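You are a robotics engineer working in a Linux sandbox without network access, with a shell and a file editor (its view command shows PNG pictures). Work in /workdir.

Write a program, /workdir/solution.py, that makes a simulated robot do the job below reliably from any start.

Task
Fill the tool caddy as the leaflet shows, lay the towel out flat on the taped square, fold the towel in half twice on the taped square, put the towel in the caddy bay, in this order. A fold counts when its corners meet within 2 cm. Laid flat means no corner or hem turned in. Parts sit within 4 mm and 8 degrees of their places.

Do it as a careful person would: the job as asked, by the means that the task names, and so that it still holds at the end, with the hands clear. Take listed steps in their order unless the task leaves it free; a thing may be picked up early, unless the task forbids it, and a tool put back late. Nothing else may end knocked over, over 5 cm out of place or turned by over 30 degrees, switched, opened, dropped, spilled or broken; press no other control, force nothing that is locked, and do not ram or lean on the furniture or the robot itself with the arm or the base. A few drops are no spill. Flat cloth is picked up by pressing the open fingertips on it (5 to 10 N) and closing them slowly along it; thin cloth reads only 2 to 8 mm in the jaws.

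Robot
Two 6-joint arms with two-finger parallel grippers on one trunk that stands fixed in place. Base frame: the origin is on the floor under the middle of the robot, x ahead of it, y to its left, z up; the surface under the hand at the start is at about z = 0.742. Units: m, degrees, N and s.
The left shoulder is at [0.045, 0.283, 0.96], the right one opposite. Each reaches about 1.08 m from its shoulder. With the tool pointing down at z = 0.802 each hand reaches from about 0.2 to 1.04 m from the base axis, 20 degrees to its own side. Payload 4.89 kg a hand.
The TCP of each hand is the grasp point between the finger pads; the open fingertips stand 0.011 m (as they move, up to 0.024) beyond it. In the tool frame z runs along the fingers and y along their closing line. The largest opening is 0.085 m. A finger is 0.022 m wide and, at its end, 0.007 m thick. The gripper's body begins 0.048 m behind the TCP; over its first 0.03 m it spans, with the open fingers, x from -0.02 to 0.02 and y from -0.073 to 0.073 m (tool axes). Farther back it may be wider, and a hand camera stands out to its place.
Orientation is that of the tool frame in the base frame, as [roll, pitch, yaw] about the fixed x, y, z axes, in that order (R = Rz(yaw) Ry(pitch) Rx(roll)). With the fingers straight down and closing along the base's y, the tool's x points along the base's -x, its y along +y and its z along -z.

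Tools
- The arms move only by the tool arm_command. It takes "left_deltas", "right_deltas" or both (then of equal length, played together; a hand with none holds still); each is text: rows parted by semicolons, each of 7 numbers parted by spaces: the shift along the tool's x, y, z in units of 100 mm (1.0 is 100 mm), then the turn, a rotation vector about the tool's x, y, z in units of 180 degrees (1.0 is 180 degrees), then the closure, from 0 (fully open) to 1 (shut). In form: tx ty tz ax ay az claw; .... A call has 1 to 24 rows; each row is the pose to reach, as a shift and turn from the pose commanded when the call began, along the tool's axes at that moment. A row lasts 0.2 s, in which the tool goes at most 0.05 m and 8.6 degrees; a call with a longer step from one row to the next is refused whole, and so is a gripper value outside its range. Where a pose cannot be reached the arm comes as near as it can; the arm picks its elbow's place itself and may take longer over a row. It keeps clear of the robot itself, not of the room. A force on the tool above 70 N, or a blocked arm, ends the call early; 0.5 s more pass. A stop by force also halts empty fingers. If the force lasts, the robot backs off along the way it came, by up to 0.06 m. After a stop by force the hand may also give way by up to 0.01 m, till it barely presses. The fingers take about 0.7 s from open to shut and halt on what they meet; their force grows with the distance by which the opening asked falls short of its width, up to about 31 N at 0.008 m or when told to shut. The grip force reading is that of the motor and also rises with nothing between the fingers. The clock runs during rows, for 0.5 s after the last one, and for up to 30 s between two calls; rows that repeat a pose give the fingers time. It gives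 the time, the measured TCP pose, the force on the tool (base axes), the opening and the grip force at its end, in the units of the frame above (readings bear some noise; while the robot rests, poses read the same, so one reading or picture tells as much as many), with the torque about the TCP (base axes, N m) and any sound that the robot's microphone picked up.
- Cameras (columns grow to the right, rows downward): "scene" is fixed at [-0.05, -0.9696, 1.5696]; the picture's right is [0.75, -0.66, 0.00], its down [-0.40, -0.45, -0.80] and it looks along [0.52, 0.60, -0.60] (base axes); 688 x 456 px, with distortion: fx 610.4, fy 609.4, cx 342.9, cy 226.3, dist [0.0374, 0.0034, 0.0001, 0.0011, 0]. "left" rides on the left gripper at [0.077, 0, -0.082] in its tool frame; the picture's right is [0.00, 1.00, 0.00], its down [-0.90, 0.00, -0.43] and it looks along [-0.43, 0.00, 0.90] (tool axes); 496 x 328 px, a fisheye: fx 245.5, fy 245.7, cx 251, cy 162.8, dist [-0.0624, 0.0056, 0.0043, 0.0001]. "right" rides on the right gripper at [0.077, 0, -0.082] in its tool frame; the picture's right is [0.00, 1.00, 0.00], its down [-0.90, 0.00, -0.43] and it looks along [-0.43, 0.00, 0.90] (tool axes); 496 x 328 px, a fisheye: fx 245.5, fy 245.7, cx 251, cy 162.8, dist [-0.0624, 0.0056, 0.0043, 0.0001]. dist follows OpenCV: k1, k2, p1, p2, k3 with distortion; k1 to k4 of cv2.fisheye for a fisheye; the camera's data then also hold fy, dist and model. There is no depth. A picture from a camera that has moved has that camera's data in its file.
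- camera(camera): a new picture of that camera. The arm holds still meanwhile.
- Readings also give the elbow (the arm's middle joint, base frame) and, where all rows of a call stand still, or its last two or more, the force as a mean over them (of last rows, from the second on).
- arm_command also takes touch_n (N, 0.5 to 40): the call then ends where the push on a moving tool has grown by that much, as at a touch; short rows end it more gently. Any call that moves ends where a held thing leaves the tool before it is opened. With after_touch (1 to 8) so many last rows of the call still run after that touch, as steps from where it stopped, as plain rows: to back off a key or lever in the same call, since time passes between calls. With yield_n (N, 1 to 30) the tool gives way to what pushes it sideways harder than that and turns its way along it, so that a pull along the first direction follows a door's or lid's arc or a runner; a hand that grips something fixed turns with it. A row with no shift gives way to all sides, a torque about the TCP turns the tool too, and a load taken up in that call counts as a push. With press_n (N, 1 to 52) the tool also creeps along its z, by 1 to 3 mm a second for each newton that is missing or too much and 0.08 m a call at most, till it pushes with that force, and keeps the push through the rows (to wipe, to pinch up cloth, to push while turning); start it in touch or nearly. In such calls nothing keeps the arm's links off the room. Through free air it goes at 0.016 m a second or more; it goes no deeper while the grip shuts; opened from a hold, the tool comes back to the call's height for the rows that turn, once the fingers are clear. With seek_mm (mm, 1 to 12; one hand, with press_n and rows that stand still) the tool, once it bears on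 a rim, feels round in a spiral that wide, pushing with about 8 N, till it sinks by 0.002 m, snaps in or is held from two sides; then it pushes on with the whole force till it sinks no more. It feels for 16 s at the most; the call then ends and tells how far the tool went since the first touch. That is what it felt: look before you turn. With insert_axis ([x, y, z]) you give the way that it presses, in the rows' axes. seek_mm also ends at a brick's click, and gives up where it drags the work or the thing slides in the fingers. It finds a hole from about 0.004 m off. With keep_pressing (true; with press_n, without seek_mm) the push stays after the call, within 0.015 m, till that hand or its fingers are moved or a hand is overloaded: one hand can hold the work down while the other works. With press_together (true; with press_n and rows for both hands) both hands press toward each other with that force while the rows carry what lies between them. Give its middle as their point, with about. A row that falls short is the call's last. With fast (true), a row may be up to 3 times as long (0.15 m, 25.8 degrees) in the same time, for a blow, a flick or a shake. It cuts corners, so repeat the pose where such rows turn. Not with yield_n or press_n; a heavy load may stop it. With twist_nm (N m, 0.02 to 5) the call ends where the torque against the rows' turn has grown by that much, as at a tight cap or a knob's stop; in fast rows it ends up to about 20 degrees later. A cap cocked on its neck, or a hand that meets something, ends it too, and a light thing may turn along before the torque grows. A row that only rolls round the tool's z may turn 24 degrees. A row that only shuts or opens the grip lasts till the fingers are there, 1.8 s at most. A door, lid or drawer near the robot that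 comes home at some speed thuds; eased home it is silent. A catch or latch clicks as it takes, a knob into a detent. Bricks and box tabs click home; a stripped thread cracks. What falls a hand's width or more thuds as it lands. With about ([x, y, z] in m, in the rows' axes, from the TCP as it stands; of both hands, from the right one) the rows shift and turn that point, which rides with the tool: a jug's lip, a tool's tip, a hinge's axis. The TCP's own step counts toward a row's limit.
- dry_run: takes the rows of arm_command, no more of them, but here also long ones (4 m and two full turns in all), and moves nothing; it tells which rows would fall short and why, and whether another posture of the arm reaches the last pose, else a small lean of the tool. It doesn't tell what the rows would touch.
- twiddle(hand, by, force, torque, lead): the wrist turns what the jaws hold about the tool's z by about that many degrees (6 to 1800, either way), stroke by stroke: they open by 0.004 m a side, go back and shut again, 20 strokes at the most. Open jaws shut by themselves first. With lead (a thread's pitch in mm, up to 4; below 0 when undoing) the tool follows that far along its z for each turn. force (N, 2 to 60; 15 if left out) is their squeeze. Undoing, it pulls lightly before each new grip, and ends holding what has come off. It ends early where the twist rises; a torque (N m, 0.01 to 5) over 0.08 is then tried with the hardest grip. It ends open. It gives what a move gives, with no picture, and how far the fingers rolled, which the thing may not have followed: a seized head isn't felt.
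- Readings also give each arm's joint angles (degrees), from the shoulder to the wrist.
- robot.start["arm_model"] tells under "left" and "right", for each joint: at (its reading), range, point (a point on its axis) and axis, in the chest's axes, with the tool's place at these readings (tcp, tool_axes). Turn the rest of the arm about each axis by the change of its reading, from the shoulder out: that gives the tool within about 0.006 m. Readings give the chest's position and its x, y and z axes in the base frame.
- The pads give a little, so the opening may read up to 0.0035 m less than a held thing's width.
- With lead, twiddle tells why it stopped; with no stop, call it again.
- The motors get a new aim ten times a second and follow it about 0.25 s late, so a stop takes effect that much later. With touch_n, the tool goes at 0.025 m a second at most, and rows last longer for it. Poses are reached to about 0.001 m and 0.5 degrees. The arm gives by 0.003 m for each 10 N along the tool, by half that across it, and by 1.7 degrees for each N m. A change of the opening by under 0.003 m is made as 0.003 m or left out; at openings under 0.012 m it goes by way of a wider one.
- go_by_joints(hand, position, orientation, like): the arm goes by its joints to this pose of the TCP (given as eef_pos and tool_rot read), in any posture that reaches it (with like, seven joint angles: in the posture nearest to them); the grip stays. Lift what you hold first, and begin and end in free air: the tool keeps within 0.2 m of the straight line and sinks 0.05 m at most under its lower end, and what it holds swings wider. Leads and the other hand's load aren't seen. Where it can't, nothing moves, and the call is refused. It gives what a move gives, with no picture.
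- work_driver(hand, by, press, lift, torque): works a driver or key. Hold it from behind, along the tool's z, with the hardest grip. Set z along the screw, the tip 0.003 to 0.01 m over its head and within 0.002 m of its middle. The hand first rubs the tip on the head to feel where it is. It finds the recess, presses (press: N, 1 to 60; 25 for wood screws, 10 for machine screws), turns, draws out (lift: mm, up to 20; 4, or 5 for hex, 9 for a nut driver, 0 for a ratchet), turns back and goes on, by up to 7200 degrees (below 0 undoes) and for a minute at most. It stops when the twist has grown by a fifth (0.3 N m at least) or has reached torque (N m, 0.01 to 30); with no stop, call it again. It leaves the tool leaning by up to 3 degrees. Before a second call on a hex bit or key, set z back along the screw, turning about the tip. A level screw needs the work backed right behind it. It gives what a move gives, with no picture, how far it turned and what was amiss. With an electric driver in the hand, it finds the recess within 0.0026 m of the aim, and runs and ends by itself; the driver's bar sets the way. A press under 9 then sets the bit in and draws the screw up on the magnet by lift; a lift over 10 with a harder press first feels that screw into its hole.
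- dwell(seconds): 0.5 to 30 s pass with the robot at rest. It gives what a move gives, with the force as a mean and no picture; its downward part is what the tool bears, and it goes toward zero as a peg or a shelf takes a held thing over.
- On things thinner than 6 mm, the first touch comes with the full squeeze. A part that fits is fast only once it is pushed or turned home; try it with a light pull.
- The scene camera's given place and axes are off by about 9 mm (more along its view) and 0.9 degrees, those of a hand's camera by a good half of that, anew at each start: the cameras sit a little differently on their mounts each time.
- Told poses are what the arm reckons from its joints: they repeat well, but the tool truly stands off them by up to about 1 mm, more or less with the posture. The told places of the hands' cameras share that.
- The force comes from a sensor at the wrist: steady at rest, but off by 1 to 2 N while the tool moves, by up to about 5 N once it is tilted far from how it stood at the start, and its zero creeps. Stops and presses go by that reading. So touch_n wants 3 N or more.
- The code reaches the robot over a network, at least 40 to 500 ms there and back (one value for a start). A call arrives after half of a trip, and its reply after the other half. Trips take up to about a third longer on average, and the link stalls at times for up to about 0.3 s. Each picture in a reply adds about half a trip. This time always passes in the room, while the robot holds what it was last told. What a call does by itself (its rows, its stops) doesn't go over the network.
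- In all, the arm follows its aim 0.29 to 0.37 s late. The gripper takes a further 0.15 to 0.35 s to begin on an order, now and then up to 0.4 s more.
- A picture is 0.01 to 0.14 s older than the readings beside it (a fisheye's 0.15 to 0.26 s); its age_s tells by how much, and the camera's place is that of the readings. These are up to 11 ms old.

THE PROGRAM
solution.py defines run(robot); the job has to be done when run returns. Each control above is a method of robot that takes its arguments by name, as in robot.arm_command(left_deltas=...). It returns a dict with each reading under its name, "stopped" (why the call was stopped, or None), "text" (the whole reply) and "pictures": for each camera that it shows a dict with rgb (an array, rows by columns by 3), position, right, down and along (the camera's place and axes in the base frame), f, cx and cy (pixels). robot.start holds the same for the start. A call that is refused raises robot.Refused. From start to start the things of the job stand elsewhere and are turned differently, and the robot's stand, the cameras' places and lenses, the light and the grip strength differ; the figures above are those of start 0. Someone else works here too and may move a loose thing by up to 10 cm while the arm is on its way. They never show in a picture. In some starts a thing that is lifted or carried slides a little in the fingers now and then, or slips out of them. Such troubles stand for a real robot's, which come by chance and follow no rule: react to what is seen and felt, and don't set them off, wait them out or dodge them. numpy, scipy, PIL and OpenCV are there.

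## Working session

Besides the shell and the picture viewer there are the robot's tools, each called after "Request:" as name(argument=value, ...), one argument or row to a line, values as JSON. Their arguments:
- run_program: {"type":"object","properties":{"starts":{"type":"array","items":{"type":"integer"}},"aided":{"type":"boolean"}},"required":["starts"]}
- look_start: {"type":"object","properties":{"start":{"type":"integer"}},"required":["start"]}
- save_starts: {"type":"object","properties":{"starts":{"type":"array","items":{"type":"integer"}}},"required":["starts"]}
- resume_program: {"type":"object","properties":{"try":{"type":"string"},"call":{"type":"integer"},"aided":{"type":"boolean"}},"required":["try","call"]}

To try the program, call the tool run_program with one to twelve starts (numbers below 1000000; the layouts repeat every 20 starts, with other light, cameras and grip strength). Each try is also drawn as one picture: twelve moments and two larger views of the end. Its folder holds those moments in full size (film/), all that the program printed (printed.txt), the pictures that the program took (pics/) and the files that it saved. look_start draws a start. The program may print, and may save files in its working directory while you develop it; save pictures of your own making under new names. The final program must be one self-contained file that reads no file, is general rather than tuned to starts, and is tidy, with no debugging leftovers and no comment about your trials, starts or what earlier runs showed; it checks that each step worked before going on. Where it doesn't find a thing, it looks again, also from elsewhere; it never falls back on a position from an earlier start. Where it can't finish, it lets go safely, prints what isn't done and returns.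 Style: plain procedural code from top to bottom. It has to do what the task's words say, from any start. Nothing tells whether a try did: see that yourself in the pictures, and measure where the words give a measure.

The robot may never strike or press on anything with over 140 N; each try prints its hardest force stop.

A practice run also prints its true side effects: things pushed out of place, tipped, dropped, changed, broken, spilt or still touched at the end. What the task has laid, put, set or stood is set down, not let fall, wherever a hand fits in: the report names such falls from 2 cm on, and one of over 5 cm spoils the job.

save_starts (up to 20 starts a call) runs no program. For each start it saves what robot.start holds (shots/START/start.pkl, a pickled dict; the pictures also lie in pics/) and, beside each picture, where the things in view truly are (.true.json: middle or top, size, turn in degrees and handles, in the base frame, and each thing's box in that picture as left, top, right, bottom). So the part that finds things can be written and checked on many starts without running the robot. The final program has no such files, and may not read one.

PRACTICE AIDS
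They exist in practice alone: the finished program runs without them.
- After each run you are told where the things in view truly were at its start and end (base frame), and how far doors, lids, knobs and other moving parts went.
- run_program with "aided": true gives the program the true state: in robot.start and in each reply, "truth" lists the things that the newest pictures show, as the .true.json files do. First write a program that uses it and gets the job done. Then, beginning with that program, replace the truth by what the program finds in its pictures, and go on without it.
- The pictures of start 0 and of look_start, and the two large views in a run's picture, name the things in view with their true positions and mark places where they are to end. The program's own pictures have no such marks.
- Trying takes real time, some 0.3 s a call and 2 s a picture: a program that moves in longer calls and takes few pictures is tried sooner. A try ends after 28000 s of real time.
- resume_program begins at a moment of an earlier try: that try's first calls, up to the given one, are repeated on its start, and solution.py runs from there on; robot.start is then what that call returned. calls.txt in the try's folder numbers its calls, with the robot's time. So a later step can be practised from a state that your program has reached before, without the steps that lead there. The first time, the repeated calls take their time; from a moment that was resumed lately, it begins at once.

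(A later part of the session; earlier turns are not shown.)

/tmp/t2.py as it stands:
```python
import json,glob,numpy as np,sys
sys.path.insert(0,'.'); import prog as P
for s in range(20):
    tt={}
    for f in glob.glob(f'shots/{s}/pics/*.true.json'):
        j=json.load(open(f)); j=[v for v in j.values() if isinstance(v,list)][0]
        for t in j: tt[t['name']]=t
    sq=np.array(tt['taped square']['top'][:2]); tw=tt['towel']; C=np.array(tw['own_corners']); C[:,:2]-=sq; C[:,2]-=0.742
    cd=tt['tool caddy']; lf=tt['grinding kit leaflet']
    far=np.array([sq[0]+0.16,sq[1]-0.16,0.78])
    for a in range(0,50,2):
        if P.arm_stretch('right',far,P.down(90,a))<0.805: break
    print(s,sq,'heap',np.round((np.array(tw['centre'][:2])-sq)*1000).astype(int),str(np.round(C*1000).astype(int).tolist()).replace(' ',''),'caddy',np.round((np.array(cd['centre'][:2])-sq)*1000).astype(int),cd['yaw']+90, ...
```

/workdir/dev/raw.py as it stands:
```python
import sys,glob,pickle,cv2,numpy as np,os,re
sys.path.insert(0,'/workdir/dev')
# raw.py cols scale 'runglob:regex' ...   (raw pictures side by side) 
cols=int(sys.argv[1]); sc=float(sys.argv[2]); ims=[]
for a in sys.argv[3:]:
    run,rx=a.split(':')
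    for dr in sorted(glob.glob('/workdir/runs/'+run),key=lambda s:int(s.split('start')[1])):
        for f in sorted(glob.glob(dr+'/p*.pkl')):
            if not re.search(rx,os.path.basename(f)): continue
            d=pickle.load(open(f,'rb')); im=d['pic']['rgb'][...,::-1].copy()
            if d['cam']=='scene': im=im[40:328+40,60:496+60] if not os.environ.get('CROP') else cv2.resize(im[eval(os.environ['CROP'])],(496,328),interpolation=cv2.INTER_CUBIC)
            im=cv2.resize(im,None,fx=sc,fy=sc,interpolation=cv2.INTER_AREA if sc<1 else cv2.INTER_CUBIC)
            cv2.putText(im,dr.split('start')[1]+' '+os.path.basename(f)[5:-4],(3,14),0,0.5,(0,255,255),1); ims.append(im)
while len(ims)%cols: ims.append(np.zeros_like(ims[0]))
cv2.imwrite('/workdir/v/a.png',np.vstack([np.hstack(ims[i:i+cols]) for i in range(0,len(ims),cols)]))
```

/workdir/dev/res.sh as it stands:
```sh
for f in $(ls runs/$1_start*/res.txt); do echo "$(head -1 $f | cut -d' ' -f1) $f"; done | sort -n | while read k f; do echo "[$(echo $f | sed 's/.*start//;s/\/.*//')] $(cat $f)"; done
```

Request:
run_program(
  starts=[222,224,226,229,231,233,235,237],
  aided=true,
)

```text
start 222: the program ran to its end; ended at 117 s after 63 calls; force stops 0; side effects: none; picture: runs/040_start222/film.png
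truly, at the start (base frame, m): tool caddy middle [0.447, -0.068, 0.756], turned -161.0 degrees; agate mortar middle [0.327, -0.325, 0.761], turned -90.0 degrees; brass sieve middle [0.4, -0.325, 0.76], turned -90.0 degrees; agate pestle middle [0.458, -0.325, 0.783], turned -90.0 degrees; powder brush middle [0.509, -0.325, 0.797], turned -90.0 degrees; micro spatula middle [0.56, -0.325, 0.802], turned -90.0 degrees; towel middle [0.4, 0.183, 0.759], its own corners [[0.331, 0.112, 0.743], [0.33, 0.197, 0.762], [0.423, 0.341, 0.743], [0.489, 0.111, 0.764]], 33% lying open; taped square top [0.5, 0.26, 0.742], turned -90.0 degrees; caddy bay top [0.435, -0.034, 0.746], turned -161.0 degrees; grinding kit leaflet middle [0.755, -0.2, 0.875], turned -98.0 degrees; white drying tray middle [0.44, -0.325, 0.754], turned -90.0 degrees
truly, at the end (base frame, m): tool caddy middle [0.447, -0.068, 0.756], turned -161.0 degrees; agate mortar middle [0.327, -0.325, 0.761], turned -90.0 degrees; brass sieve middle [0.4, -0.325, 0.76], turned -90.0 degrees; agate pestle middle [0.458, -0.325, 0.783], turned -90.0 degrees; powder brush middle [0.509, -0.325, 0.797], turned -90.0 degrees; micro spatula middle [0.56, -0.325, 0.802], turned -90.0 degrees; towel middle [0.508, 0.246, 0.746], its own corners [[0.446, 0.096, 0.743], [0.641, 0.275, 0.743], [0.655, 0.275, 0.747], [0.422, 0.106, 0.762]], 52% lying open; taped square top [0.5, 0.26, 0.742], turned -90.0 degrees; caddy bay top [0.435, -0.034, 0.746], turned -161.0 degrees; white drying tray middle [0.44, -0.325, 0.754], turned -90.0 degrees; grinding kit leaflet middle [0.755, -0.2, 0.875], turned -98.0 degrees

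start 224: the program ran to its end; ended at 143 s after 87 calls; force stops 0; side effects: none; picture: runs/040_start224/film.png
truly, at the start (base frame, m): tool caddy middle [0.491, -0.206, 0.756], turned -103.0 degrees; agate mortar middle [0.377, -0.425, 0.761], turned -90.0 degrees; brass sieve middle [0.45, -0.425, 0.76], turned -90.0 degrees; agate pestle middle [0.508, -0.425, 0.783], turned -90.0 degrees; powder brush middle [0.559, -0.425, 0.797], turned -90.0 degrees; micro spatula middle [0.61, -0.425, 0.802], turned -90.0 degrees; towel middle [0.442, 0.036, 0.759], its own corners [[0.397, -0.03, 0.743], [0.421, 0.098, 0.753], [0.436, 0.19, 0.743], [0.553, -0.023, 0.743]], 32% lying open; taped square top [0.55, 0.16, 0.742], turned -90.0 degrees; caddy bay top [0.455, -0.198, 0.746], turned -103.0 degrees; grinding kit leaflet middle [0.807, -0.232, 0.875], turned -91.0 degrees; white drying tray middle [0.49, -0.425, 0.754], turned -90.0 degrees
truly, at the end (base frame, m): tool caddy middle [0.491, -0.206, 0.756], turned -103.0 degrees; agate mortar middle [0.377, -0.425, 0.761], turned -90.0 degrees; brass sieve middle [0.45, -0.425, 0.76], turned -90.0 degrees; agate pestle middle [0.508, -0.425, 0.783], turned -90.0 degrees; powder brush middle [0.559, -0.425, 0.797], turned -90.0 degrees; micro spatula middle [0.61, -0.425, 0.802], turned -90.0 degrees; towel middle [0.624, 0.185, 0.747], its own corners [[0.69, 0.137, 0.759], [0.726, 0.154, 0.743], [0.727, 0.154, 0.745], [0.681, 0.135, 0.759]], 24% lying open; taped square top [0.55, 0.16, 0.742], turned -90.0 degrees; caddy bay top [0.455, -0.198, 0.746], turned -103.0 degrees; white drying tray middle [0.49, -0.425, 0.754], turned -90.0 degrees; grinding kit leaflet middle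 [0.807, -0.232, 0.875], turned -91.0 degrees

start 226: the program ran to its end; ended at 171 s after 83 calls; force stops 0; side effects: none; picture: runs/040_start226/film.png
truly, at the start (base frame, m): tool caddy middle [0.627, -0.119, 0.756], turned -92.0 degrees; agate mortar middle [0.485, -0.328, 0.761], turned -91.0 degrees; brass sieve middle [0.558, -0.329, 0.76], turned -91.0 degrees; agate pestle middle [0.616, -0.329, 0.783], turned -91.0 degrees; powder brush middle [0.667, -0.33, 0.797], turned -91.0 degrees; micro spatula middle [0.718, -0.33, 0.802], turned -91.0 degrees; towel middle [0.572, 0.261, 0.759], its own corners [[0.525, 0.195, 0.743], [0.511, 0.3, 0.743], [0.59, 0.402, 0.743], [0.658, 0.211, 0.743]], 32% lying open; taped square top [0.65, 0.26, 0.742], turned -90.0 degrees; caddy bay top [0.591, -0.117, 0.746], turned -92.0 degrees; white drying tray middle [0.598, -0.329, 0.754], turned -91.0 degrees; grinding kit leaflet middle [0.914, -0.254, 0.875], turned -93.0 degrees
truly, at the end (base frame, m): tool caddy middle [0.627, -0.119, 0.756], turned -92.0 degrees; agate mortar middle [0.485, -0.328, 0.761], turned -91.0 degrees; brass sieve middle [0.558, -0.329, 0.76], turned -91.0 degrees; agate pestle middle [0.616, -0.329, 0.783], turned -91.0 degrees; powder brush middle [0.667, -0.33, 0.797], turned -91.0 degrees; micro spatula middle [0.718, -0.33, 0.802], turned -91.0 degrees; towel middle [0.55, 0.201, 0.749], its own corners [[0.54, 0.09, 0.743], [0.531, 0.093, 0.746], [0.513, 0.111, 0.758], [0.528, 0.104, 0.744]], 25% lying open; taped square top [0.65, 0.26, 0.742], turned -90.0 degrees; caddy bay top [0.591, -0.117, 0.746], turned -92.0 degrees; white drying tray middle [0.598, -0.329, 0.754], turned -91.0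 degrees

start 229: the program ran to its end; ended at 137 s after 83 calls; force stops 0; side effects: none; picture: runs/040_start229/film.png
truly, at the start (base frame, m): tool caddy middle [0.519, -0.186, 0.756], turned -90.0 degrees; agate mortar middle [0.377, -0.375, 0.761], turned -90.0 degrees; brass sieve middle [0.45, -0.375, 0.76], turned -90.0 degrees; agate pestle middle [0.508, -0.375, 0.783], turned -90.0 degrees; powder brush middle [0.559, -0.375, 0.797], turned -90.0 degrees; micro spatula middle [0.61, -0.375, 0.802], turned -90.0 degrees; towel middle [0.508, 0.109, 0.759], its own corners [[0.457, 0.018, 0.743], [0.424, 0.132, 0.746], [0.51, 0.276, 0.743], [0.615, 0.039, 0.743]], 35% lying open; taped square top [0.55, 0.21, 0.742], turned -90.0 degrees; caddy bay top [0.482, -0.186, 0.746], turned -90.0 degrees; grinding kit leaflet middle [0.831, -0.22, 0.875], turned -77.0 degrees; white drying tray middle [0.49, -0.375, 0.754], turned -90.0 degrees
truly, at the end (base frame, m): tool caddy middle [0.519, -0.186, 0.756], turned -90.0 degrees; agate mortar middle [0.377, -0.375, 0.761], turned -90.0 degrees; brass sieve middle [0.45, -0.375, 0.76], turned -90.0 degrees; agate pestle middle [0.508, -0.375, 0.783], turned -90.0 degrees; powder brush middle [0.559, -0.375, 0.797], turned -90.0 degrees; micro spatula middle [0.61, -0.375, 0.802], turned -90.0 degrees; towel middle [0.647, 0.271, 0.749], its own corners [[0.667, 0.385, 0.752], [0.659, 0.371, 0.745], [0.653, 0.377, 0.743], [0.659, 0.38, 0.755]], 26% lying open; taped square top [0.55, 0.21, 0.742], turned -90.0 degrees; caddy bay top [0.482, -0.186, 0.746], turned -90.0 degrees; white drying tray middle [0.49, -0.375, 0.754], turned -90.0 degrees

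start 231: the program ran to its end; ended at 135 s after 85 calls; force stops 0; side effects: none; picture: runs/040_start231/film.png
truly, at the start (base frame, m): tool caddy middle [0.515, -0.129, 0.756], turned -91.0 degrees; agate mortar middle [0.427, -0.325, 0.761], turned -90.0 degrees; brass sieve middle [0.5, -0.325, 0.76], turned -90.0 degrees; agate pestle middle [0.558, -0.325, 0.783], turned -90.0 degrees; powder brush middle [0.609, -0.325, 0.797], turned -90.0 degrees; micro spatula middle [0.66, -0.325, 0.802], turned -90.0 degrees; towel middle [0.481, 0.194, 0.756], its own corners [[0.422, 0.122, 0.743], [0.408, 0.22, 0.743], [0.466, 0.35, 0.743], [0.635, 0.174, 0.744]], 37% lying open; taped square top [0.6, 0.26, 0.742], turned -90.0 degrees; caddy bay top [0.479, -0.128, 0.746], turned -91.0 degrees; grinding kit leaflet middle [0.865, -0.227, 0.875], turned -89.0 degrees; white drying tray middle [0.54, -0.325, 0.754], turned -90.0 degrees
truly, at the end (base frame, m): tool caddy middle [0.515, -0.129, 0.756], turned -91.0 degrees; agate mortar middle [0.427, -0.325, 0.761], turned -90.0 degrees; brass sieve middle [0.5, -0.325, 0.76], turned -90.0 degrees; agate pestle middle [0.558, -0.325, 0.783], turned -90.0 degrees; powder brush middle [0.609, -0.325, 0.797], turned -90.0 degrees; micro spatula middle [0.66, -0.325, 0.802], turned -90.0 degrees; towel middle [0.513, 0.237, 0.749], its own corners [[0.414, 0.266, 0.748], [0.409, 0.254, 0.767], [0.412, 0.267, 0.765], [0.408, 0.271, 0.749]], 26% lying open; taped square top [0.6, 0.26, 0.742], turned -90.0 degrees; caddy bay top [0.479, -0.128, 0.746], turned -91.0 degrees; white drying tray middle [0.54, -0.325, 0.754], turned -90.0 degrees

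start 233: the program ran to its end; ended at 147 s after 85 calls; force stops 0; side effects: none; picture: runs/040_start233/film.png
truly, at the start (base frame, m): tool caddy middle [0.474, -0.273, 0.756], turned -83.0 degrees; agate mortar middle [0.377, -0.475, 0.761], turned -90.0 degrees; brass sieve middle [0.45, -0.475, 0.76], turned -90.0 degrees; agate pestle middle [0.508, -0.475, 0.783], turned -90.0 degrees; powder brush middle [0.559, -0.475, 0.797], turned -90.0 degrees; micro spatula middle [0.61, -0.475, 0.802], turned -90.0 degrees; towel middle [0.453, 0.022, 0.758], its own corners [[0.393, -0.031, 0.743], [0.412, 0.093, 0.767], [0.476, 0.177, 0.743], [0.557, -0.067, 0.743]], 34% lying open; taped square top [0.55, 0.11, 0.742], turned -90.0 degrees; caddy bay top [0.437, -0.277, 0.746], turned -83.0 degrees; white drying tray middle [0.49, -0.475, 0.754], turned -90.0 degrees; grinding kit leaflet middle [0.802, -0.349, 0.875], turned -94.0 degrees
truly, at the end (base frame, m): tool caddy middle [0.474, -0.273, 0.756], turned -83.0 degrees; agate mortar middle [0.377, -0.475, 0.761], turned -90.0 degrees; brass sieve middle [0.45, -0.475, 0.76], turned -90.0 degrees; agate pestle middle [0.508, -0.475, 0.783], turned -90.0 degrees; powder brush middle [0.559, -0.475, 0.797], turned -90.0 degrees; micro spatula middle [0.61, -0.475, 0.802], turned -90.0 degrees; towel middle [0.514, 0.057, 0.749], its own corners [[0.496, -0.053, 0.743], [0.489, -0.035, 0.778], [0.484, -0.055, 0.756], [0.485, -0.041, 0.744]], 25% lying open; taped square top [0.55, 0.11, 0.742], turned -90.0 degrees; caddy bay top [0.437, -0.277, 0.746], turned -83.0 degrees; white drying tray middle [0.49, -0.475, 0.754], turned -90.0 degrees

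start 235: the program ran to its end; ended at 161 s after 87 calls; force stops 0; side effects: none; picture: runs/040_start235/film.png
truly, at the start (base frame, m): tool caddy middle [0.485, -0.073, 0.756], turned -90.0 degrees; agate mortar middle [0.38, -0.28, 0.761], turned -85.0 degrees; brass sieve middle [0.452, -0.273, 0.76], turned -85.0 degrees; agate pestle middle [0.51, -0.268, 0.783], turned -85.0 degrees; powder brush middle [0.561, -0.263, 0.797], turned -85.0 degrees; micro spatula middle [0.612, -0.259, 0.802], turned -85.0 degrees; towel middle [0.524, 0.289, 0.759], its own corners [[0.472, 0.219, 0.743], [0.515, 0.357, 0.744], [0.541, 0.442, 0.743], [0.606, 0.214, 0.743]], 30% lying open; taped square top [0.55, 0.31, 0.742], turned -90.0 degrees; caddy bay top [0.448, -0.073, 0.746], turned -90.0 degrees; grinding kit leaflet middle [0.797, -0.072, 0.875], turned -83.0 degrees; white drying tray middle [0.492, -0.269, 0.754], turned -85.0 degrees
truly, at the end (base frame, m): tool caddy middle [0.485, -0.073, 0.756], turned -90.0 degrees; agate mortar middle [0.38, -0.28, 0.761], turned -85.0 degrees; brass sieve middle [0.452, -0.273, 0.76], turned -85.0 degrees; agate pestle middle [0.51, -0.268, 0.783], turned -85.0 degrees; powder brush middle [0.561, -0.263, 0.797], turned -85.0 degrees; micro spatula middle [0.612, -0.259, 0.802], turned -85.0 degrees; towel middle [0.515, 0.239, 0.748], its own corners [[0.491, 0.126, 0.744], [0.523, 0.164, 0.766], [0.494, 0.128, 0.756], [0.486, 0.134, 0.746]], 26% lying open; taped square top [0.55, 0.31, 0.742], turned -90.0 degrees; caddy bay top [0.448, -0.073, 0.746], turned -90.0 degrees; white drying tray middle [0.492, -0.269, 0.754], turned -85.0 degrees; grinding kit leaflet middle [0.797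, -0.072, 0.875], turned -83.0 degrees

start 237: the program ran to its end; ended at 165 s after 78 calls; force stops 0; side effects: none; picture: runs/040_start237/film.png
truly, at the start (base frame, m): tool caddy middle [0.656, -0.13, 0.756], turned -86.0 degrees; agate mortar middle [0.527, -0.325, 0.761], turned -90.0 degrees; brass sieve middle [0.6, -0.325, 0.76], turned -90.0 degrees; agate pestle middle [0.658, -0.325, 0.783], turned -90.0 degrees; powder brush middle [0.709, -0.325, 0.797], turned -90.0 degrees; micro spatula middle [0.76, -0.325, 0.802], turned -90.0 degrees; towel middle [0.584, 0.196, 0.758], its own corners [[0.53, 0.137, 0.743], [0.538, 0.246, 0.762], [0.601, 0.358, 0.743], [0.66, 0.127, 0.743]], 32% lying open; taped square top [0.7, 0.26, 0.742], turned -90.0 degrees; caddy bay top [0.62, -0.132, 0.746], turned -86.0 degrees; white drying tray middle [0.64, -0.325, 0.754], turned -90.0 degrees; grinding kit leaflet middle [0.998, -0.183, 0.875], turned -104.0 degrees
truly, at the end (base frame, m): tool caddy middle [0.656, -0.13, 0.756], turned -86.0 degrees; agate mortar middle [0.527, -0.325, 0.761], turned -90.0 degrees; brass sieve middle [0.6, -0.325, 0.76], turned -90.0 degrees; agate pestle middle [0.658, -0.325, 0.783], turned -90.0 degrees; powder brush middle [0.709, -0.325, 0.797], turned -90.0 degrees; micro spatula middle [0.76, -0.325, 0.802], turned -90.0 degrees; towel middle [0.612, 0.236, 0.749], its own corners [[0.51, 0.262, 0.745], [0.517, 0.236, 0.761], [0.511, 0.251, 0.752], [0.506, 0.266, 0.743]], 25% lying open; taped square top [0.7, 0.26, 0.742], turned -90.0 degrees; caddy bay top [0.62, -0.132, 0.746], turned -86.0 degrees; white drying tray middle [0.64, -0.325, 0.754], turned -90.0 degrees
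```

```bash
cd /workdir; bash dev/res.sh 040 | grep -v back1 | cut -c1-170
```

```text
[235] 0 far 0.05
lay 01:289 12:349 23:294 03:349 z[1,1,1,2] open 0.98 top 10 [-6,-3,1]
  grab [40,25]
  near1  0[27,-156,2] 1[-18,132,1] 2[-97,116,49] 3[-62,-168,53] l[-102,84,50] r[-74,-137,50]
  ONCE [-4,0,2] [-12,1,2] 01:292 12:4 23:290 03:12 z[2,1,3,4] open 0.51 top 13 free moved [1,0,2]
  grab 1 [47]
  there2 0[13,84,1] 1[-37,73,14] 2[-44,78,38] 3[12,73,5] 
  twice  0[9,-5,2] 1[-40,-15,24] 2[5,-5,14] 3[7,-15,4] 
  SPREAD 54 top 0.775
[231] 1 near 0.065
lay 01:291 12:352 23:293 03:351 z[1,1,1,3] open 0.98 top 10 [0,-6,2]
  grab [29,32]
  near1  0[-72,139,48] 1[-55,-149,48] 2[14,-150,10] 3[4,141,12] l[-64,-116,50] r[-70,104,49]
  ONCE [-15,-1,-7] [-7,-2,-3] 01:289 12:16 23:290 03:8 z[6,4,11,9] open 0.51 top 17 free moved [2,0,10]
  grab 1 [65]
  there2 0[-3,-79,8] 1[-50,-70,37] 2[-64,-57,41] 3[-2,-87,9] 
  twice  0[-1,10,6] 1[9,18,25] 2[0,8,23] 3[1,3,7] 
  SPREAD 24 top 0.779
[226] 2 far 0.08
lay 01:290 12:354 23:286 03:348 z[1,1,1,2] open 0.97 top 11 [-12,5,1]
  grab [40,29]
  near1  0[14,-156,1] 1[11,136,1] 2[-65,136,46] 3[-51,-152,57] l[-62,97,49] r[-63,-117,50]
  ONCE [-13,-4,2] [-24,-2,4] 01:293 12:13 23:291 03:24 z[1,1,3,5] open 0.51 top 18 free moved [2,0,1]
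  grab 1 [67]
  there2 0[-3,88,1] 1[-64,73,11] 2[-43,76,34] 3[0,69,4] 
  twice  0[-10,-3,1] 1[-4,-10,4] 2[2,-35,16] 3[-7,-21,2] 
  SPREAD 37 top 0.773
[224] 3 far None
lay 01:287 12:354 23:292 03:348 z[1,1,1,2] open 0.98 top 10 [3,-5,1]
  grab [29,36]
  near1  0[36,-157,1] 1[-8,131,1] 2[-86,115,49] 3[-58,-172,51] l[-94,82,50] r[-68,-139,49]
  ONCE [-1,0,3] [-17,0,3] 01:291 12:3 23:291 03:17 z[1,1,4,4] open 0.51 top 14 free moved [4,0,1]
  grab -1 [88,39]
  there2 0[-49,-74,19] 1[-13,-87,1] 2[-12,-88,3] 3[-55,-68,25] 
  twice  0[-50,12,17] 1[-12,2,1] 2[-11,1,3] 3[-58,16,17] 
  SPREAD 51 top 0.767
[237] 4 near 0.05
lay 01:290 12:347 23:294 03:347 z[1,1,2,2] open 0.98 top 11 [-12,-11,2]
  grab [29,29]
  near1  0[-81,135,49] 1[-58,-153,49] 2[16,-151,13] 3[-8,140,14] l[-67,-119,50] r[-77,101,49]
  ONCE [-21,0,-8] [-6,-4,-1] 01:288 12:22 23:291 03:7 z[8,5,13,9] open 0.51 top 17 free moved [3,0,11]
  grab 1 [53]
  there2 0[-5,-82,5] 1[-34,-61,36] 2[-39,-58,29] 3[-4,-90,4] 
  twice  0[-2,5,3] 1[6,31,19] 2[3,15,10] 3[-1,0,1] 
  SPREAD 36 top 0.78
[222] 5 far 0.065
lay 01:284 12:350 23:294 03:355 z[2,12,1,1] open 0.98 top 12 [-8,-18,4]
  grab [48,41]
  near1  0[13,-153,1] 1[-43,105,1] 2[-90,117,48] 3[-65,-170,48] l[-96,83,49] r[-75,-139,50]
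  ONCE [9,10,4] [-24,-11,19] 01:264 12:14 23:288 03:32 z[1,1,5,20] open 0.52 top 27 free moved [-2,-2,1]
[233] 6 far 0.08
lay 01:288 12:351 23:292 03:351 z[1,1,1,2] open 0.98 top 11 [-13,-2,1]
  grab [27,27]
  near1  0[10,-156,1] 1[11,135,1] 2[-54,133,48] 3[-61,-154,49] l[-63,101,50] r[-68,-120,50]
  ONCE [-6,-4,2] [-23,-3,3] 01:291 12:7 23:291 03:23 z[1,1,3,4] open 0.51 top 15 free moved [0,0,1]
  grab 1 [27]
  there2 0[-3,87,1] 1[-57,50,42] 2[-43,73,47] 3[0,67,4] 
  twice  0[-8,-3,1] 1[-11,-22,36] 2[3,-7,14] 3[-5,-19,2] 
  SPREAD 39 top 0.778
[229] 7 near None
lay 01:291 12:351 23:293 03:351 z[1,1,1,1] open 0.98 top 9 [-5,2,1]
  grab [29,24]
  near1  0[-71,140,48] 1[-53,-149,50] 2[20,-149,9] 3[2,145,14] l[-62,-115,50] r[-70,104,49]
  ONCE [-13,0,0] [-6,-1,-2] 01:291 12:13 23:292 03:6 z[7,5,5,9] open 0.51 top 17 free moved [4,-1,7]
  grab -1 [48,48]
  there2 0[-47,83,27] 1[-3,80,4] 2[-4,89,1] 3[-57,75,25] 
  twice  0[11,0,10] 1[-3,-8,3] 2[-5,1,1] 3[2,0,13] 
  SPREAD 18 top 0.777
```

```bash
cd /workdir
grep -n "def pinch6" -A22 dev/lib0.py | cut -c1-220; ls runs | grep ^01[23]; cat runs/013_*/res.txt | cut -c1-150 | head -40; grep -H "left once" runs/040_*/log.txt | cut -c1-60
```

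```text
157:def pinch6(T,bite,op,F=7,roll=0,stay=0.5,z0=TABLE,rate=0.007):
158-    G={h:(np.array(c)+u*(bite-op/2))*[1,1,0]+Z*(z0+0.0005+op/2*abs(np.sin(np.radians(roll)))) for h,(c,u,y) in T.items()}
159-    D={h:Rot.from_rotvec(np.cross(T[h][1],Z)*roll,degrees=True)*down(T[h][2]) for h in T}
160-    R={h:tilt_reach(h,G[h]+0.04*Z,D[h]) for h in T}
161-    move('go',**{h:tip(G[h]+0.06*Z,tilt_reach(h,G[h]+0.06*Z,D[h]),claw(op),op) for h in T})
162-    move('over',**{h:[tip(G[h]+z*Z,R[h],claw(op),op) for z in (0.03,0.012,0.004,0)] for h in T})
163-    move('press',**{h:(None,) for h in T},rows=3,opts=dict(press_n=F))
164-    r=move('pinch',**{h:(S['cmd'][h][0]+T[h][1]*op*stay,None,1.0) for h in T},rows=int(op/rate),hold=3,opts=dict(press_n=F))
165-    for k in range(3):
166-        if min(r[h+'_grasp_force'] for h in T)>25: break
167-        r=move('wait',**{h:(None,) for h in T},rows=2,opts=dict(press_n=F))
168-    return r
012_start61
013_start61
0 (0.012, 0.03, 7, 0, 0.5) 0.0 0.0  top 8
    01:291 12:351 23:288 03:352 02:458 13:452 open 0.98 top 8
1 (0.016, 0.03, 7, 0, 0.5) 0.0 0.0  top 8
    01:291 12:351 23:287 03:353 02:459 13:451 open 0.98 top 8
2 (0.02, 0.035, 7, 0, 0.5) 0.0019 0.0016 top 33
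    01:293 12:351 23:289 03:336 02:454 13:446 open 0.97 top 15
3 (0.024, 0.04, 7, 0, 0.5) 0.0024 0.0024 top 40
    01:283 12:352 23:290 03:348 02:455 13:449 open 0.96 top 13
4 (0.016, 0.03, 7, 3, 0.5) 0.0016 0.0012 top 33
    01:291 12:342 23:291 03:350 02:454 13:449 open 0.97 top 11
5 (0.02, 0.035, 7, 3, 0.5) 0.0024 0.0024 top 40
    01:293 12:349 23:280 03:350 02:453 13:451 open 0.97 top 14
6 (0.016, 0.03, 7, -3, 0.5) 0.0 0.0  top 8
    01:294 12:349 23:286 03:352 02:456 13:453 open 0.97 top 8
7 (0.02, 0.035, 7, -3, 0.5) 0.0 0.0  top 9
    01:291 12:349 23:288 03:351 02:455 13:453 open 0.98 top 9
8 (0.016, 0.03, 15, 0, 0.5) 0.0076 0.0024 top 34
    01:294 12:332 23:289 03:350 02:450 13:447 open 0.96 top 15
9 (0.02, 0.035, 15, 0, 0.5) 0.0019 0.0019 top 34
    01:293 12:349 23:273 03:351 02:452 13:447 open 0.96 top 11
10 (0.02, 0.035, 7, 0, 0) 0.0 0.0 top 12
    01:292 12:349 23:278 03:350 02:454 13:448 open 0.97 top 12
11 (0.028, 0.04, 7, 0, 0.5) 0.0029 0.0024 top 43
    01:282 12:346 23:283 03:355 02:452 13:447 open 0.97 top 11
runs/040_start222/log.txt: 63   pic 13 left once
runs/040_start224/log.txt: 65   pic 14 left once
runs/040_start226/log.txt: 64   pic 14 left once
runs/040_start229/log.txt: 64   pic 14 left once
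runs/040_start231/log.txt: 67   pic 14 left once
runs/040_start233/log.txt: 65   pic 13 left once
runs/040_start235/log.txt: 63   pic 14 left once
runs/040_start237/log.txt: 61   pic 14 left once
```

```bash
cd /workdir; python3 dev/raw.py 3 1 '040_start224:left_there2|twice|p01[45]_left_once' '040_start229:left_there2|twice|p01[45]_left_once'
```

```text
(no output)
```

View /workdir/v/a.png

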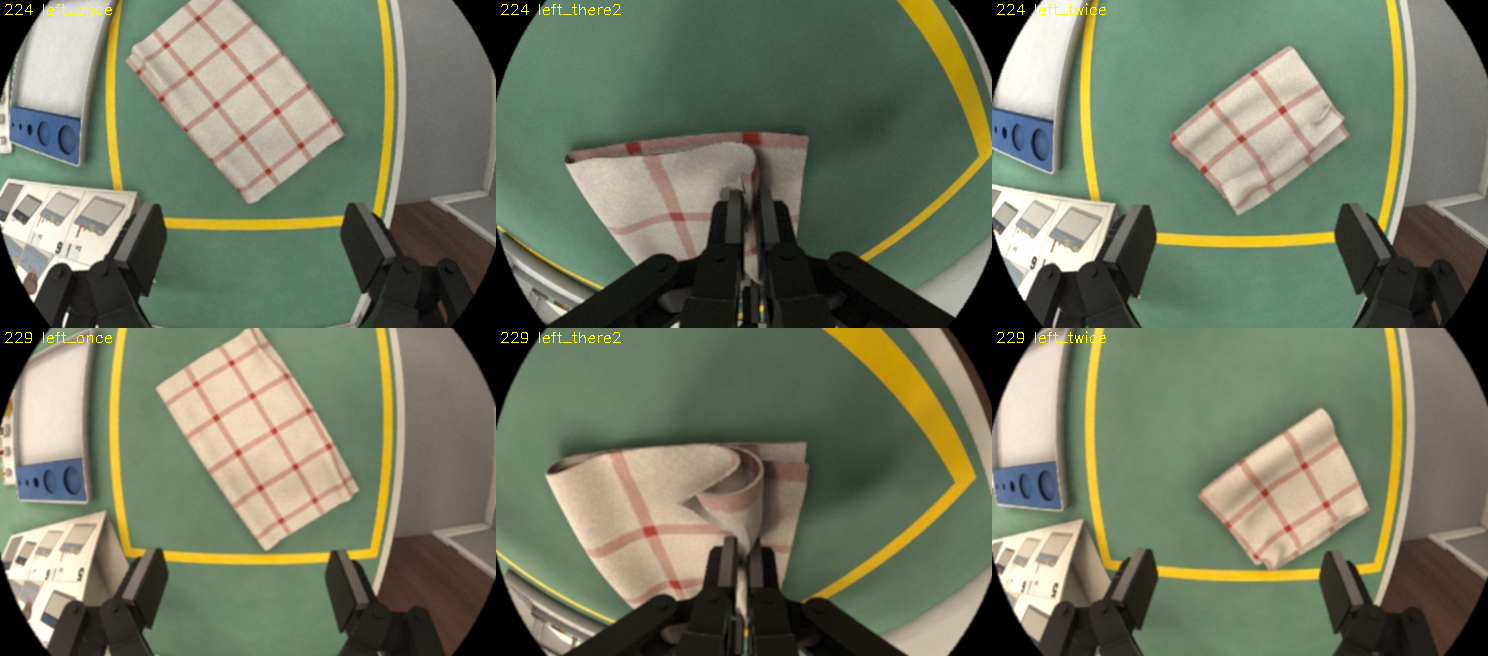

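```bash
cd /workdir; cat dev/fu.py
```

```text
"""fold experiments"""
import sys; sys.path.insert(0,'/workdir/dev')
from t2 import *
def inframe(v,way): return np.array([v@heading(way),v@heading(way+90),v[2]])
def show(bot,tag,way,origin,cams=('left',),hands=True):
    for c in cams: D['tag']=tag; bot.robot.camera(camera=c)
    res('  %-6s'%tag,' '.join('%d%s'%(i,mm(inframe(k-level(origin,TABLE),way))) for i,k in enumerate(corners())),' '.join(h[0]+mm(inframe(fingertips(bot,h)-level(origin,TABLE),way)) for h in HANDS) if hands else '')
def edge(ends,sign,insets,rightcam=1,splay=0):
    """ends: hand -> end of the edge; sign +1: outside at line-90. rightcam +1 outward, -1 inward"""
    line=bearing(ends['left']-ends['right']); out=line-90*sign
    return {h:SimpleNamespace(point=level(ends[h]-s*insets[h]*heading(line),TABLE),out=out,side=s*sign,splay=splay,yaw=line if h=='right' and rightcam>0 else line-180) for h,s in SIDES.items()}
def grab(bot,G,bite):
    P.hover(bot,G,bite); g=P.pinch(bot,G,bite); return mm(np.array([g[h] for h in G])*10)
def under(bot,G,way,total,depth,F,free,tag,drop=0.025):
    """F: where the free edge's middle is to lie; free(): (middle, outside bearing)"""
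    a,b=fingertips(bot,'left'),fingertips(bot,'right'); w=np.linalg.norm(a-b)+0.002; m=level((a+b)/2,TABLE); out=G['left'].out; way=nearest(way,out); F=level(F,TABLE)
    u=heading(way); u0=heading(out); L=total-depth; R=total/2-depth; top=L+0.04
    ok=move(bot,hold_poses(G,[(m-0.01*u0+0.07*Z,out,w),(m-0.35*L*u0+0.85*L*Z,out,w),(F+top*Z,(out+way)/2,w),(F+0.05*u+top*Z,way,w)]),step=0.035,hold=3)
    pass
    ok&=move(bot,hold_poses(G,[(F+0.035*u+(L+0.005)*Z,way,w),(F-(total/2+0.03)*u+R*Z,way,w)]),step=0.025); show(bot,'back'+tag,way,F,('left','right'))
    E,way2=free(); way2=nearest(way2,way); u2=heading(way2); S=level(E,TABLE)-total/2*u2
    ok&=move(bot,hold_poses(G,[(S+R*np.cos(np.radians(a))*u2+R*np.sin(np.radians(a))*Z,way2,w) for a in np.linspace(90,np.degrees(np.arcsin(drop/R)),6)]),step=0.02); show(bot,'there'+tag,way,F,('left','right'))
    P.let_go_of_edge(bot,G)
    if not ok: res('  NOT OK')
    return way2
def flip(bot,G,total,depth,tag,drop=0.012,over=0.0):
    a,b=fingertips(bot,'left'),fingertips(bot,'right'); w=np.linalg.norm(a-b)+0.002; m=level((a+b)/2,TABLE); out=G['left'].out; u=heading(out)
    E=(G['left'].point+G['right'].point)/2; S=E-total/2*u; R=total/2-depth
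    ok=move(bot,hold_poses(G,[(S+(R+over*(a>90))*np.cos(np.radians(a))*u+(R*0.85*np.sin(np.radians(a))*(a<180)+drop*(a==180))*Z,out,w) for a in np.linspace(0,180,10)[1:]]),step=0.025); show(bot,'there'+tag,out+180,S-total/2*u,('left','scene'))
    move(bot,{h:[(None,None,0.05)] for h in G},hold=1); rise(bot,G,0.07)
    if not ok: res('  NOT OK')
    return out+180

import glob,pickle
def restore(robot,tag,runs):
    """find the try this was resumed from by the clock"""
    for f in sorted(glob.glob('/workdir/runs/%s/p*_left_%s.pkl'%(runs,tag))):
        d=pickle.load(open(f,'rb'))
        if np.allclose(d['r']['left_eef_pos'],robot.start.get('left_eef_pos',[9,9,9]),atol=3e-4) or ('left' in robot.start.get('pictures',{}) and np.allclose(d['pic']['position'],robot.start['pictures']['left']['position'],atol=3e-4)): break
    else: raise Exception('no source')
    bot=begin(robot); bot.reading={**d['r'],**{k:v for k,v in robot.start.items() if k.startswith(('left_','right_'))}}
    bot.mount['left']=d['mount']; bot.gain['left']=d['gain']
    for t in d['truth']: D['truth'].setdefault(t['name'],t)
    for g in sorted(glob.glob(os.path.dirname(f)+'/p*.pkl'))[:4]:
        for t in pickle.load(open(g,'rb'))['truth']: D['truth'].setdefault(t['name'],t)
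    t=truth('taped square'); bot.square=np.r_[(t.get('top') or t['centre'])[:2],0.0]; bot.caddy=tcaddy()
    for h in HANDS: bot.opening[h]=0.0 if gap(bot,h)<0.009 else min(OPEN,gap(bot,h))
    bot.source=f.split('/')[-2]; return bot
def scoop(bot,G,bite,roll=3):
    """edge pinch with the outer finger lower"""
    P.hover(bot,G,bite); ways={}
    for h,g in G.items():
        point,op=pinch_spot(g,bite); R=Rotation.from_rotvec(roll*heading(g.out+90),degrees=True)
        ways[h]=[]
        for z in (0.03,0.012,0.006,0.004):
            p,t,o=tips(h,point+z*Z,g.yaw,op,True,g.splay); ways[h].append((p,R*t,o))
    move(bot,ways,hold=3); move(bot,{h:[()] for h in G},rows=4,press_n=PRESS)
    shares=[*zip(np.linspace(0.15,0.85,4),np.linspace(op,0.02,5)[1:]),(1.0,0.0)]
    move(bot,{h:[(pose(bot,h)[0]-s*(op/2-0.005)*heading(g.out),None,w) for s,w in shares] for h,g in G.items()},hold=6,press_n=PRESS)
    return mm(np.array([gap(bot,h) for h in G])*10)

def under2(bot,G,way,F,free,drop=0.025,land=0.052,total=0.35):
    """free(): {hand: its free corner}"""
    a,b=fingertips(bot,'left'),fingertips(bot,'right'); w=np.linalg.norm(a-b)+0.002; m=level((a+b)/2,TABLE); out=G['left'].out; way=nearest(way,out); F=level(F,TABLE)
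    u=heading(way); u0=heading(out); L=0.325; top=L+0.04; sg=G['left'].side
    ok=move(bot,hold_poses(G,[(m-0.01*u0+0.07*Z,out,w),(m-0.35*L*u0+0.85*L*Z,out,w),(F-0.03*u+top*Z,(out+way)/2,w),(F+0.02*u+top*Z,way,w)]),step=0.035,hold=3)
    ok&=move(bot,hold_poses(G,[(F+0.005*u+(L+0.005)*Z,way,w),(F-0.225*u+0.14*Z,way,w)]),step=0.025); show(bot,'back1',way,F,('left','right'))
    def edge_():
        C=free(); return level((C['left']+C['right'])/2,TABLE),nearest(bearing(C['left']-C['right'])-90*sg,way)
    E,way2=edge_(); u2=heading(way2)
    ok&=move(bot,hold_poses(G,[(E-x*u2+z*Z,way2,w) for x,z in ((0.15,0.125),(0.10,0.09),(0.075,0.05))]),step=0.02); show(bot,'near1',way,F,('left','right'))
    E,way2=edge_(); u2=heading(way2)
    ok&=move(bot,hold_poses(G,[(E-land*u2+drop*Z,way2,w)]),step=0.015)
    P.let_go_of_edge(bot,G,0.025*u2)
    if not ok: res('  NOT OK')
    return way2,E
def flip2(bot,G,E,A,drop=0.018,land=0.033):
    """E: middle of the held edge, A: middle of the edge it is to meet"""
    out=G['left'].out; S=level((E+A)/2,TABLE); u=unit(level(E-A,0)); R=np.linalg.norm((E-A)[:2])/2-land; v=np.cross(Z,u)
    off={h:(fingertips(bot,h)-S)@v for h in G}
    ok=move(bot,{h:[tips(h,S+off[h]*v+R*np.cos(np.radians(a))*u+(R*0.9*np.sin(np.radians(a))*(a<180)+drop*(a==180))*Z,g.yaw,splay=g.splay) for a in np.linspace(0,180,10)[1:]] for h,g in G.items()},step=0.025)
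    show(bot,'there2',bearing(-u),A,('left','scene'),False)
    P.let_go_of_edge(bot,G,0*u)
    if not ok: res('  NOT OK')
    return bearing(-u)
```

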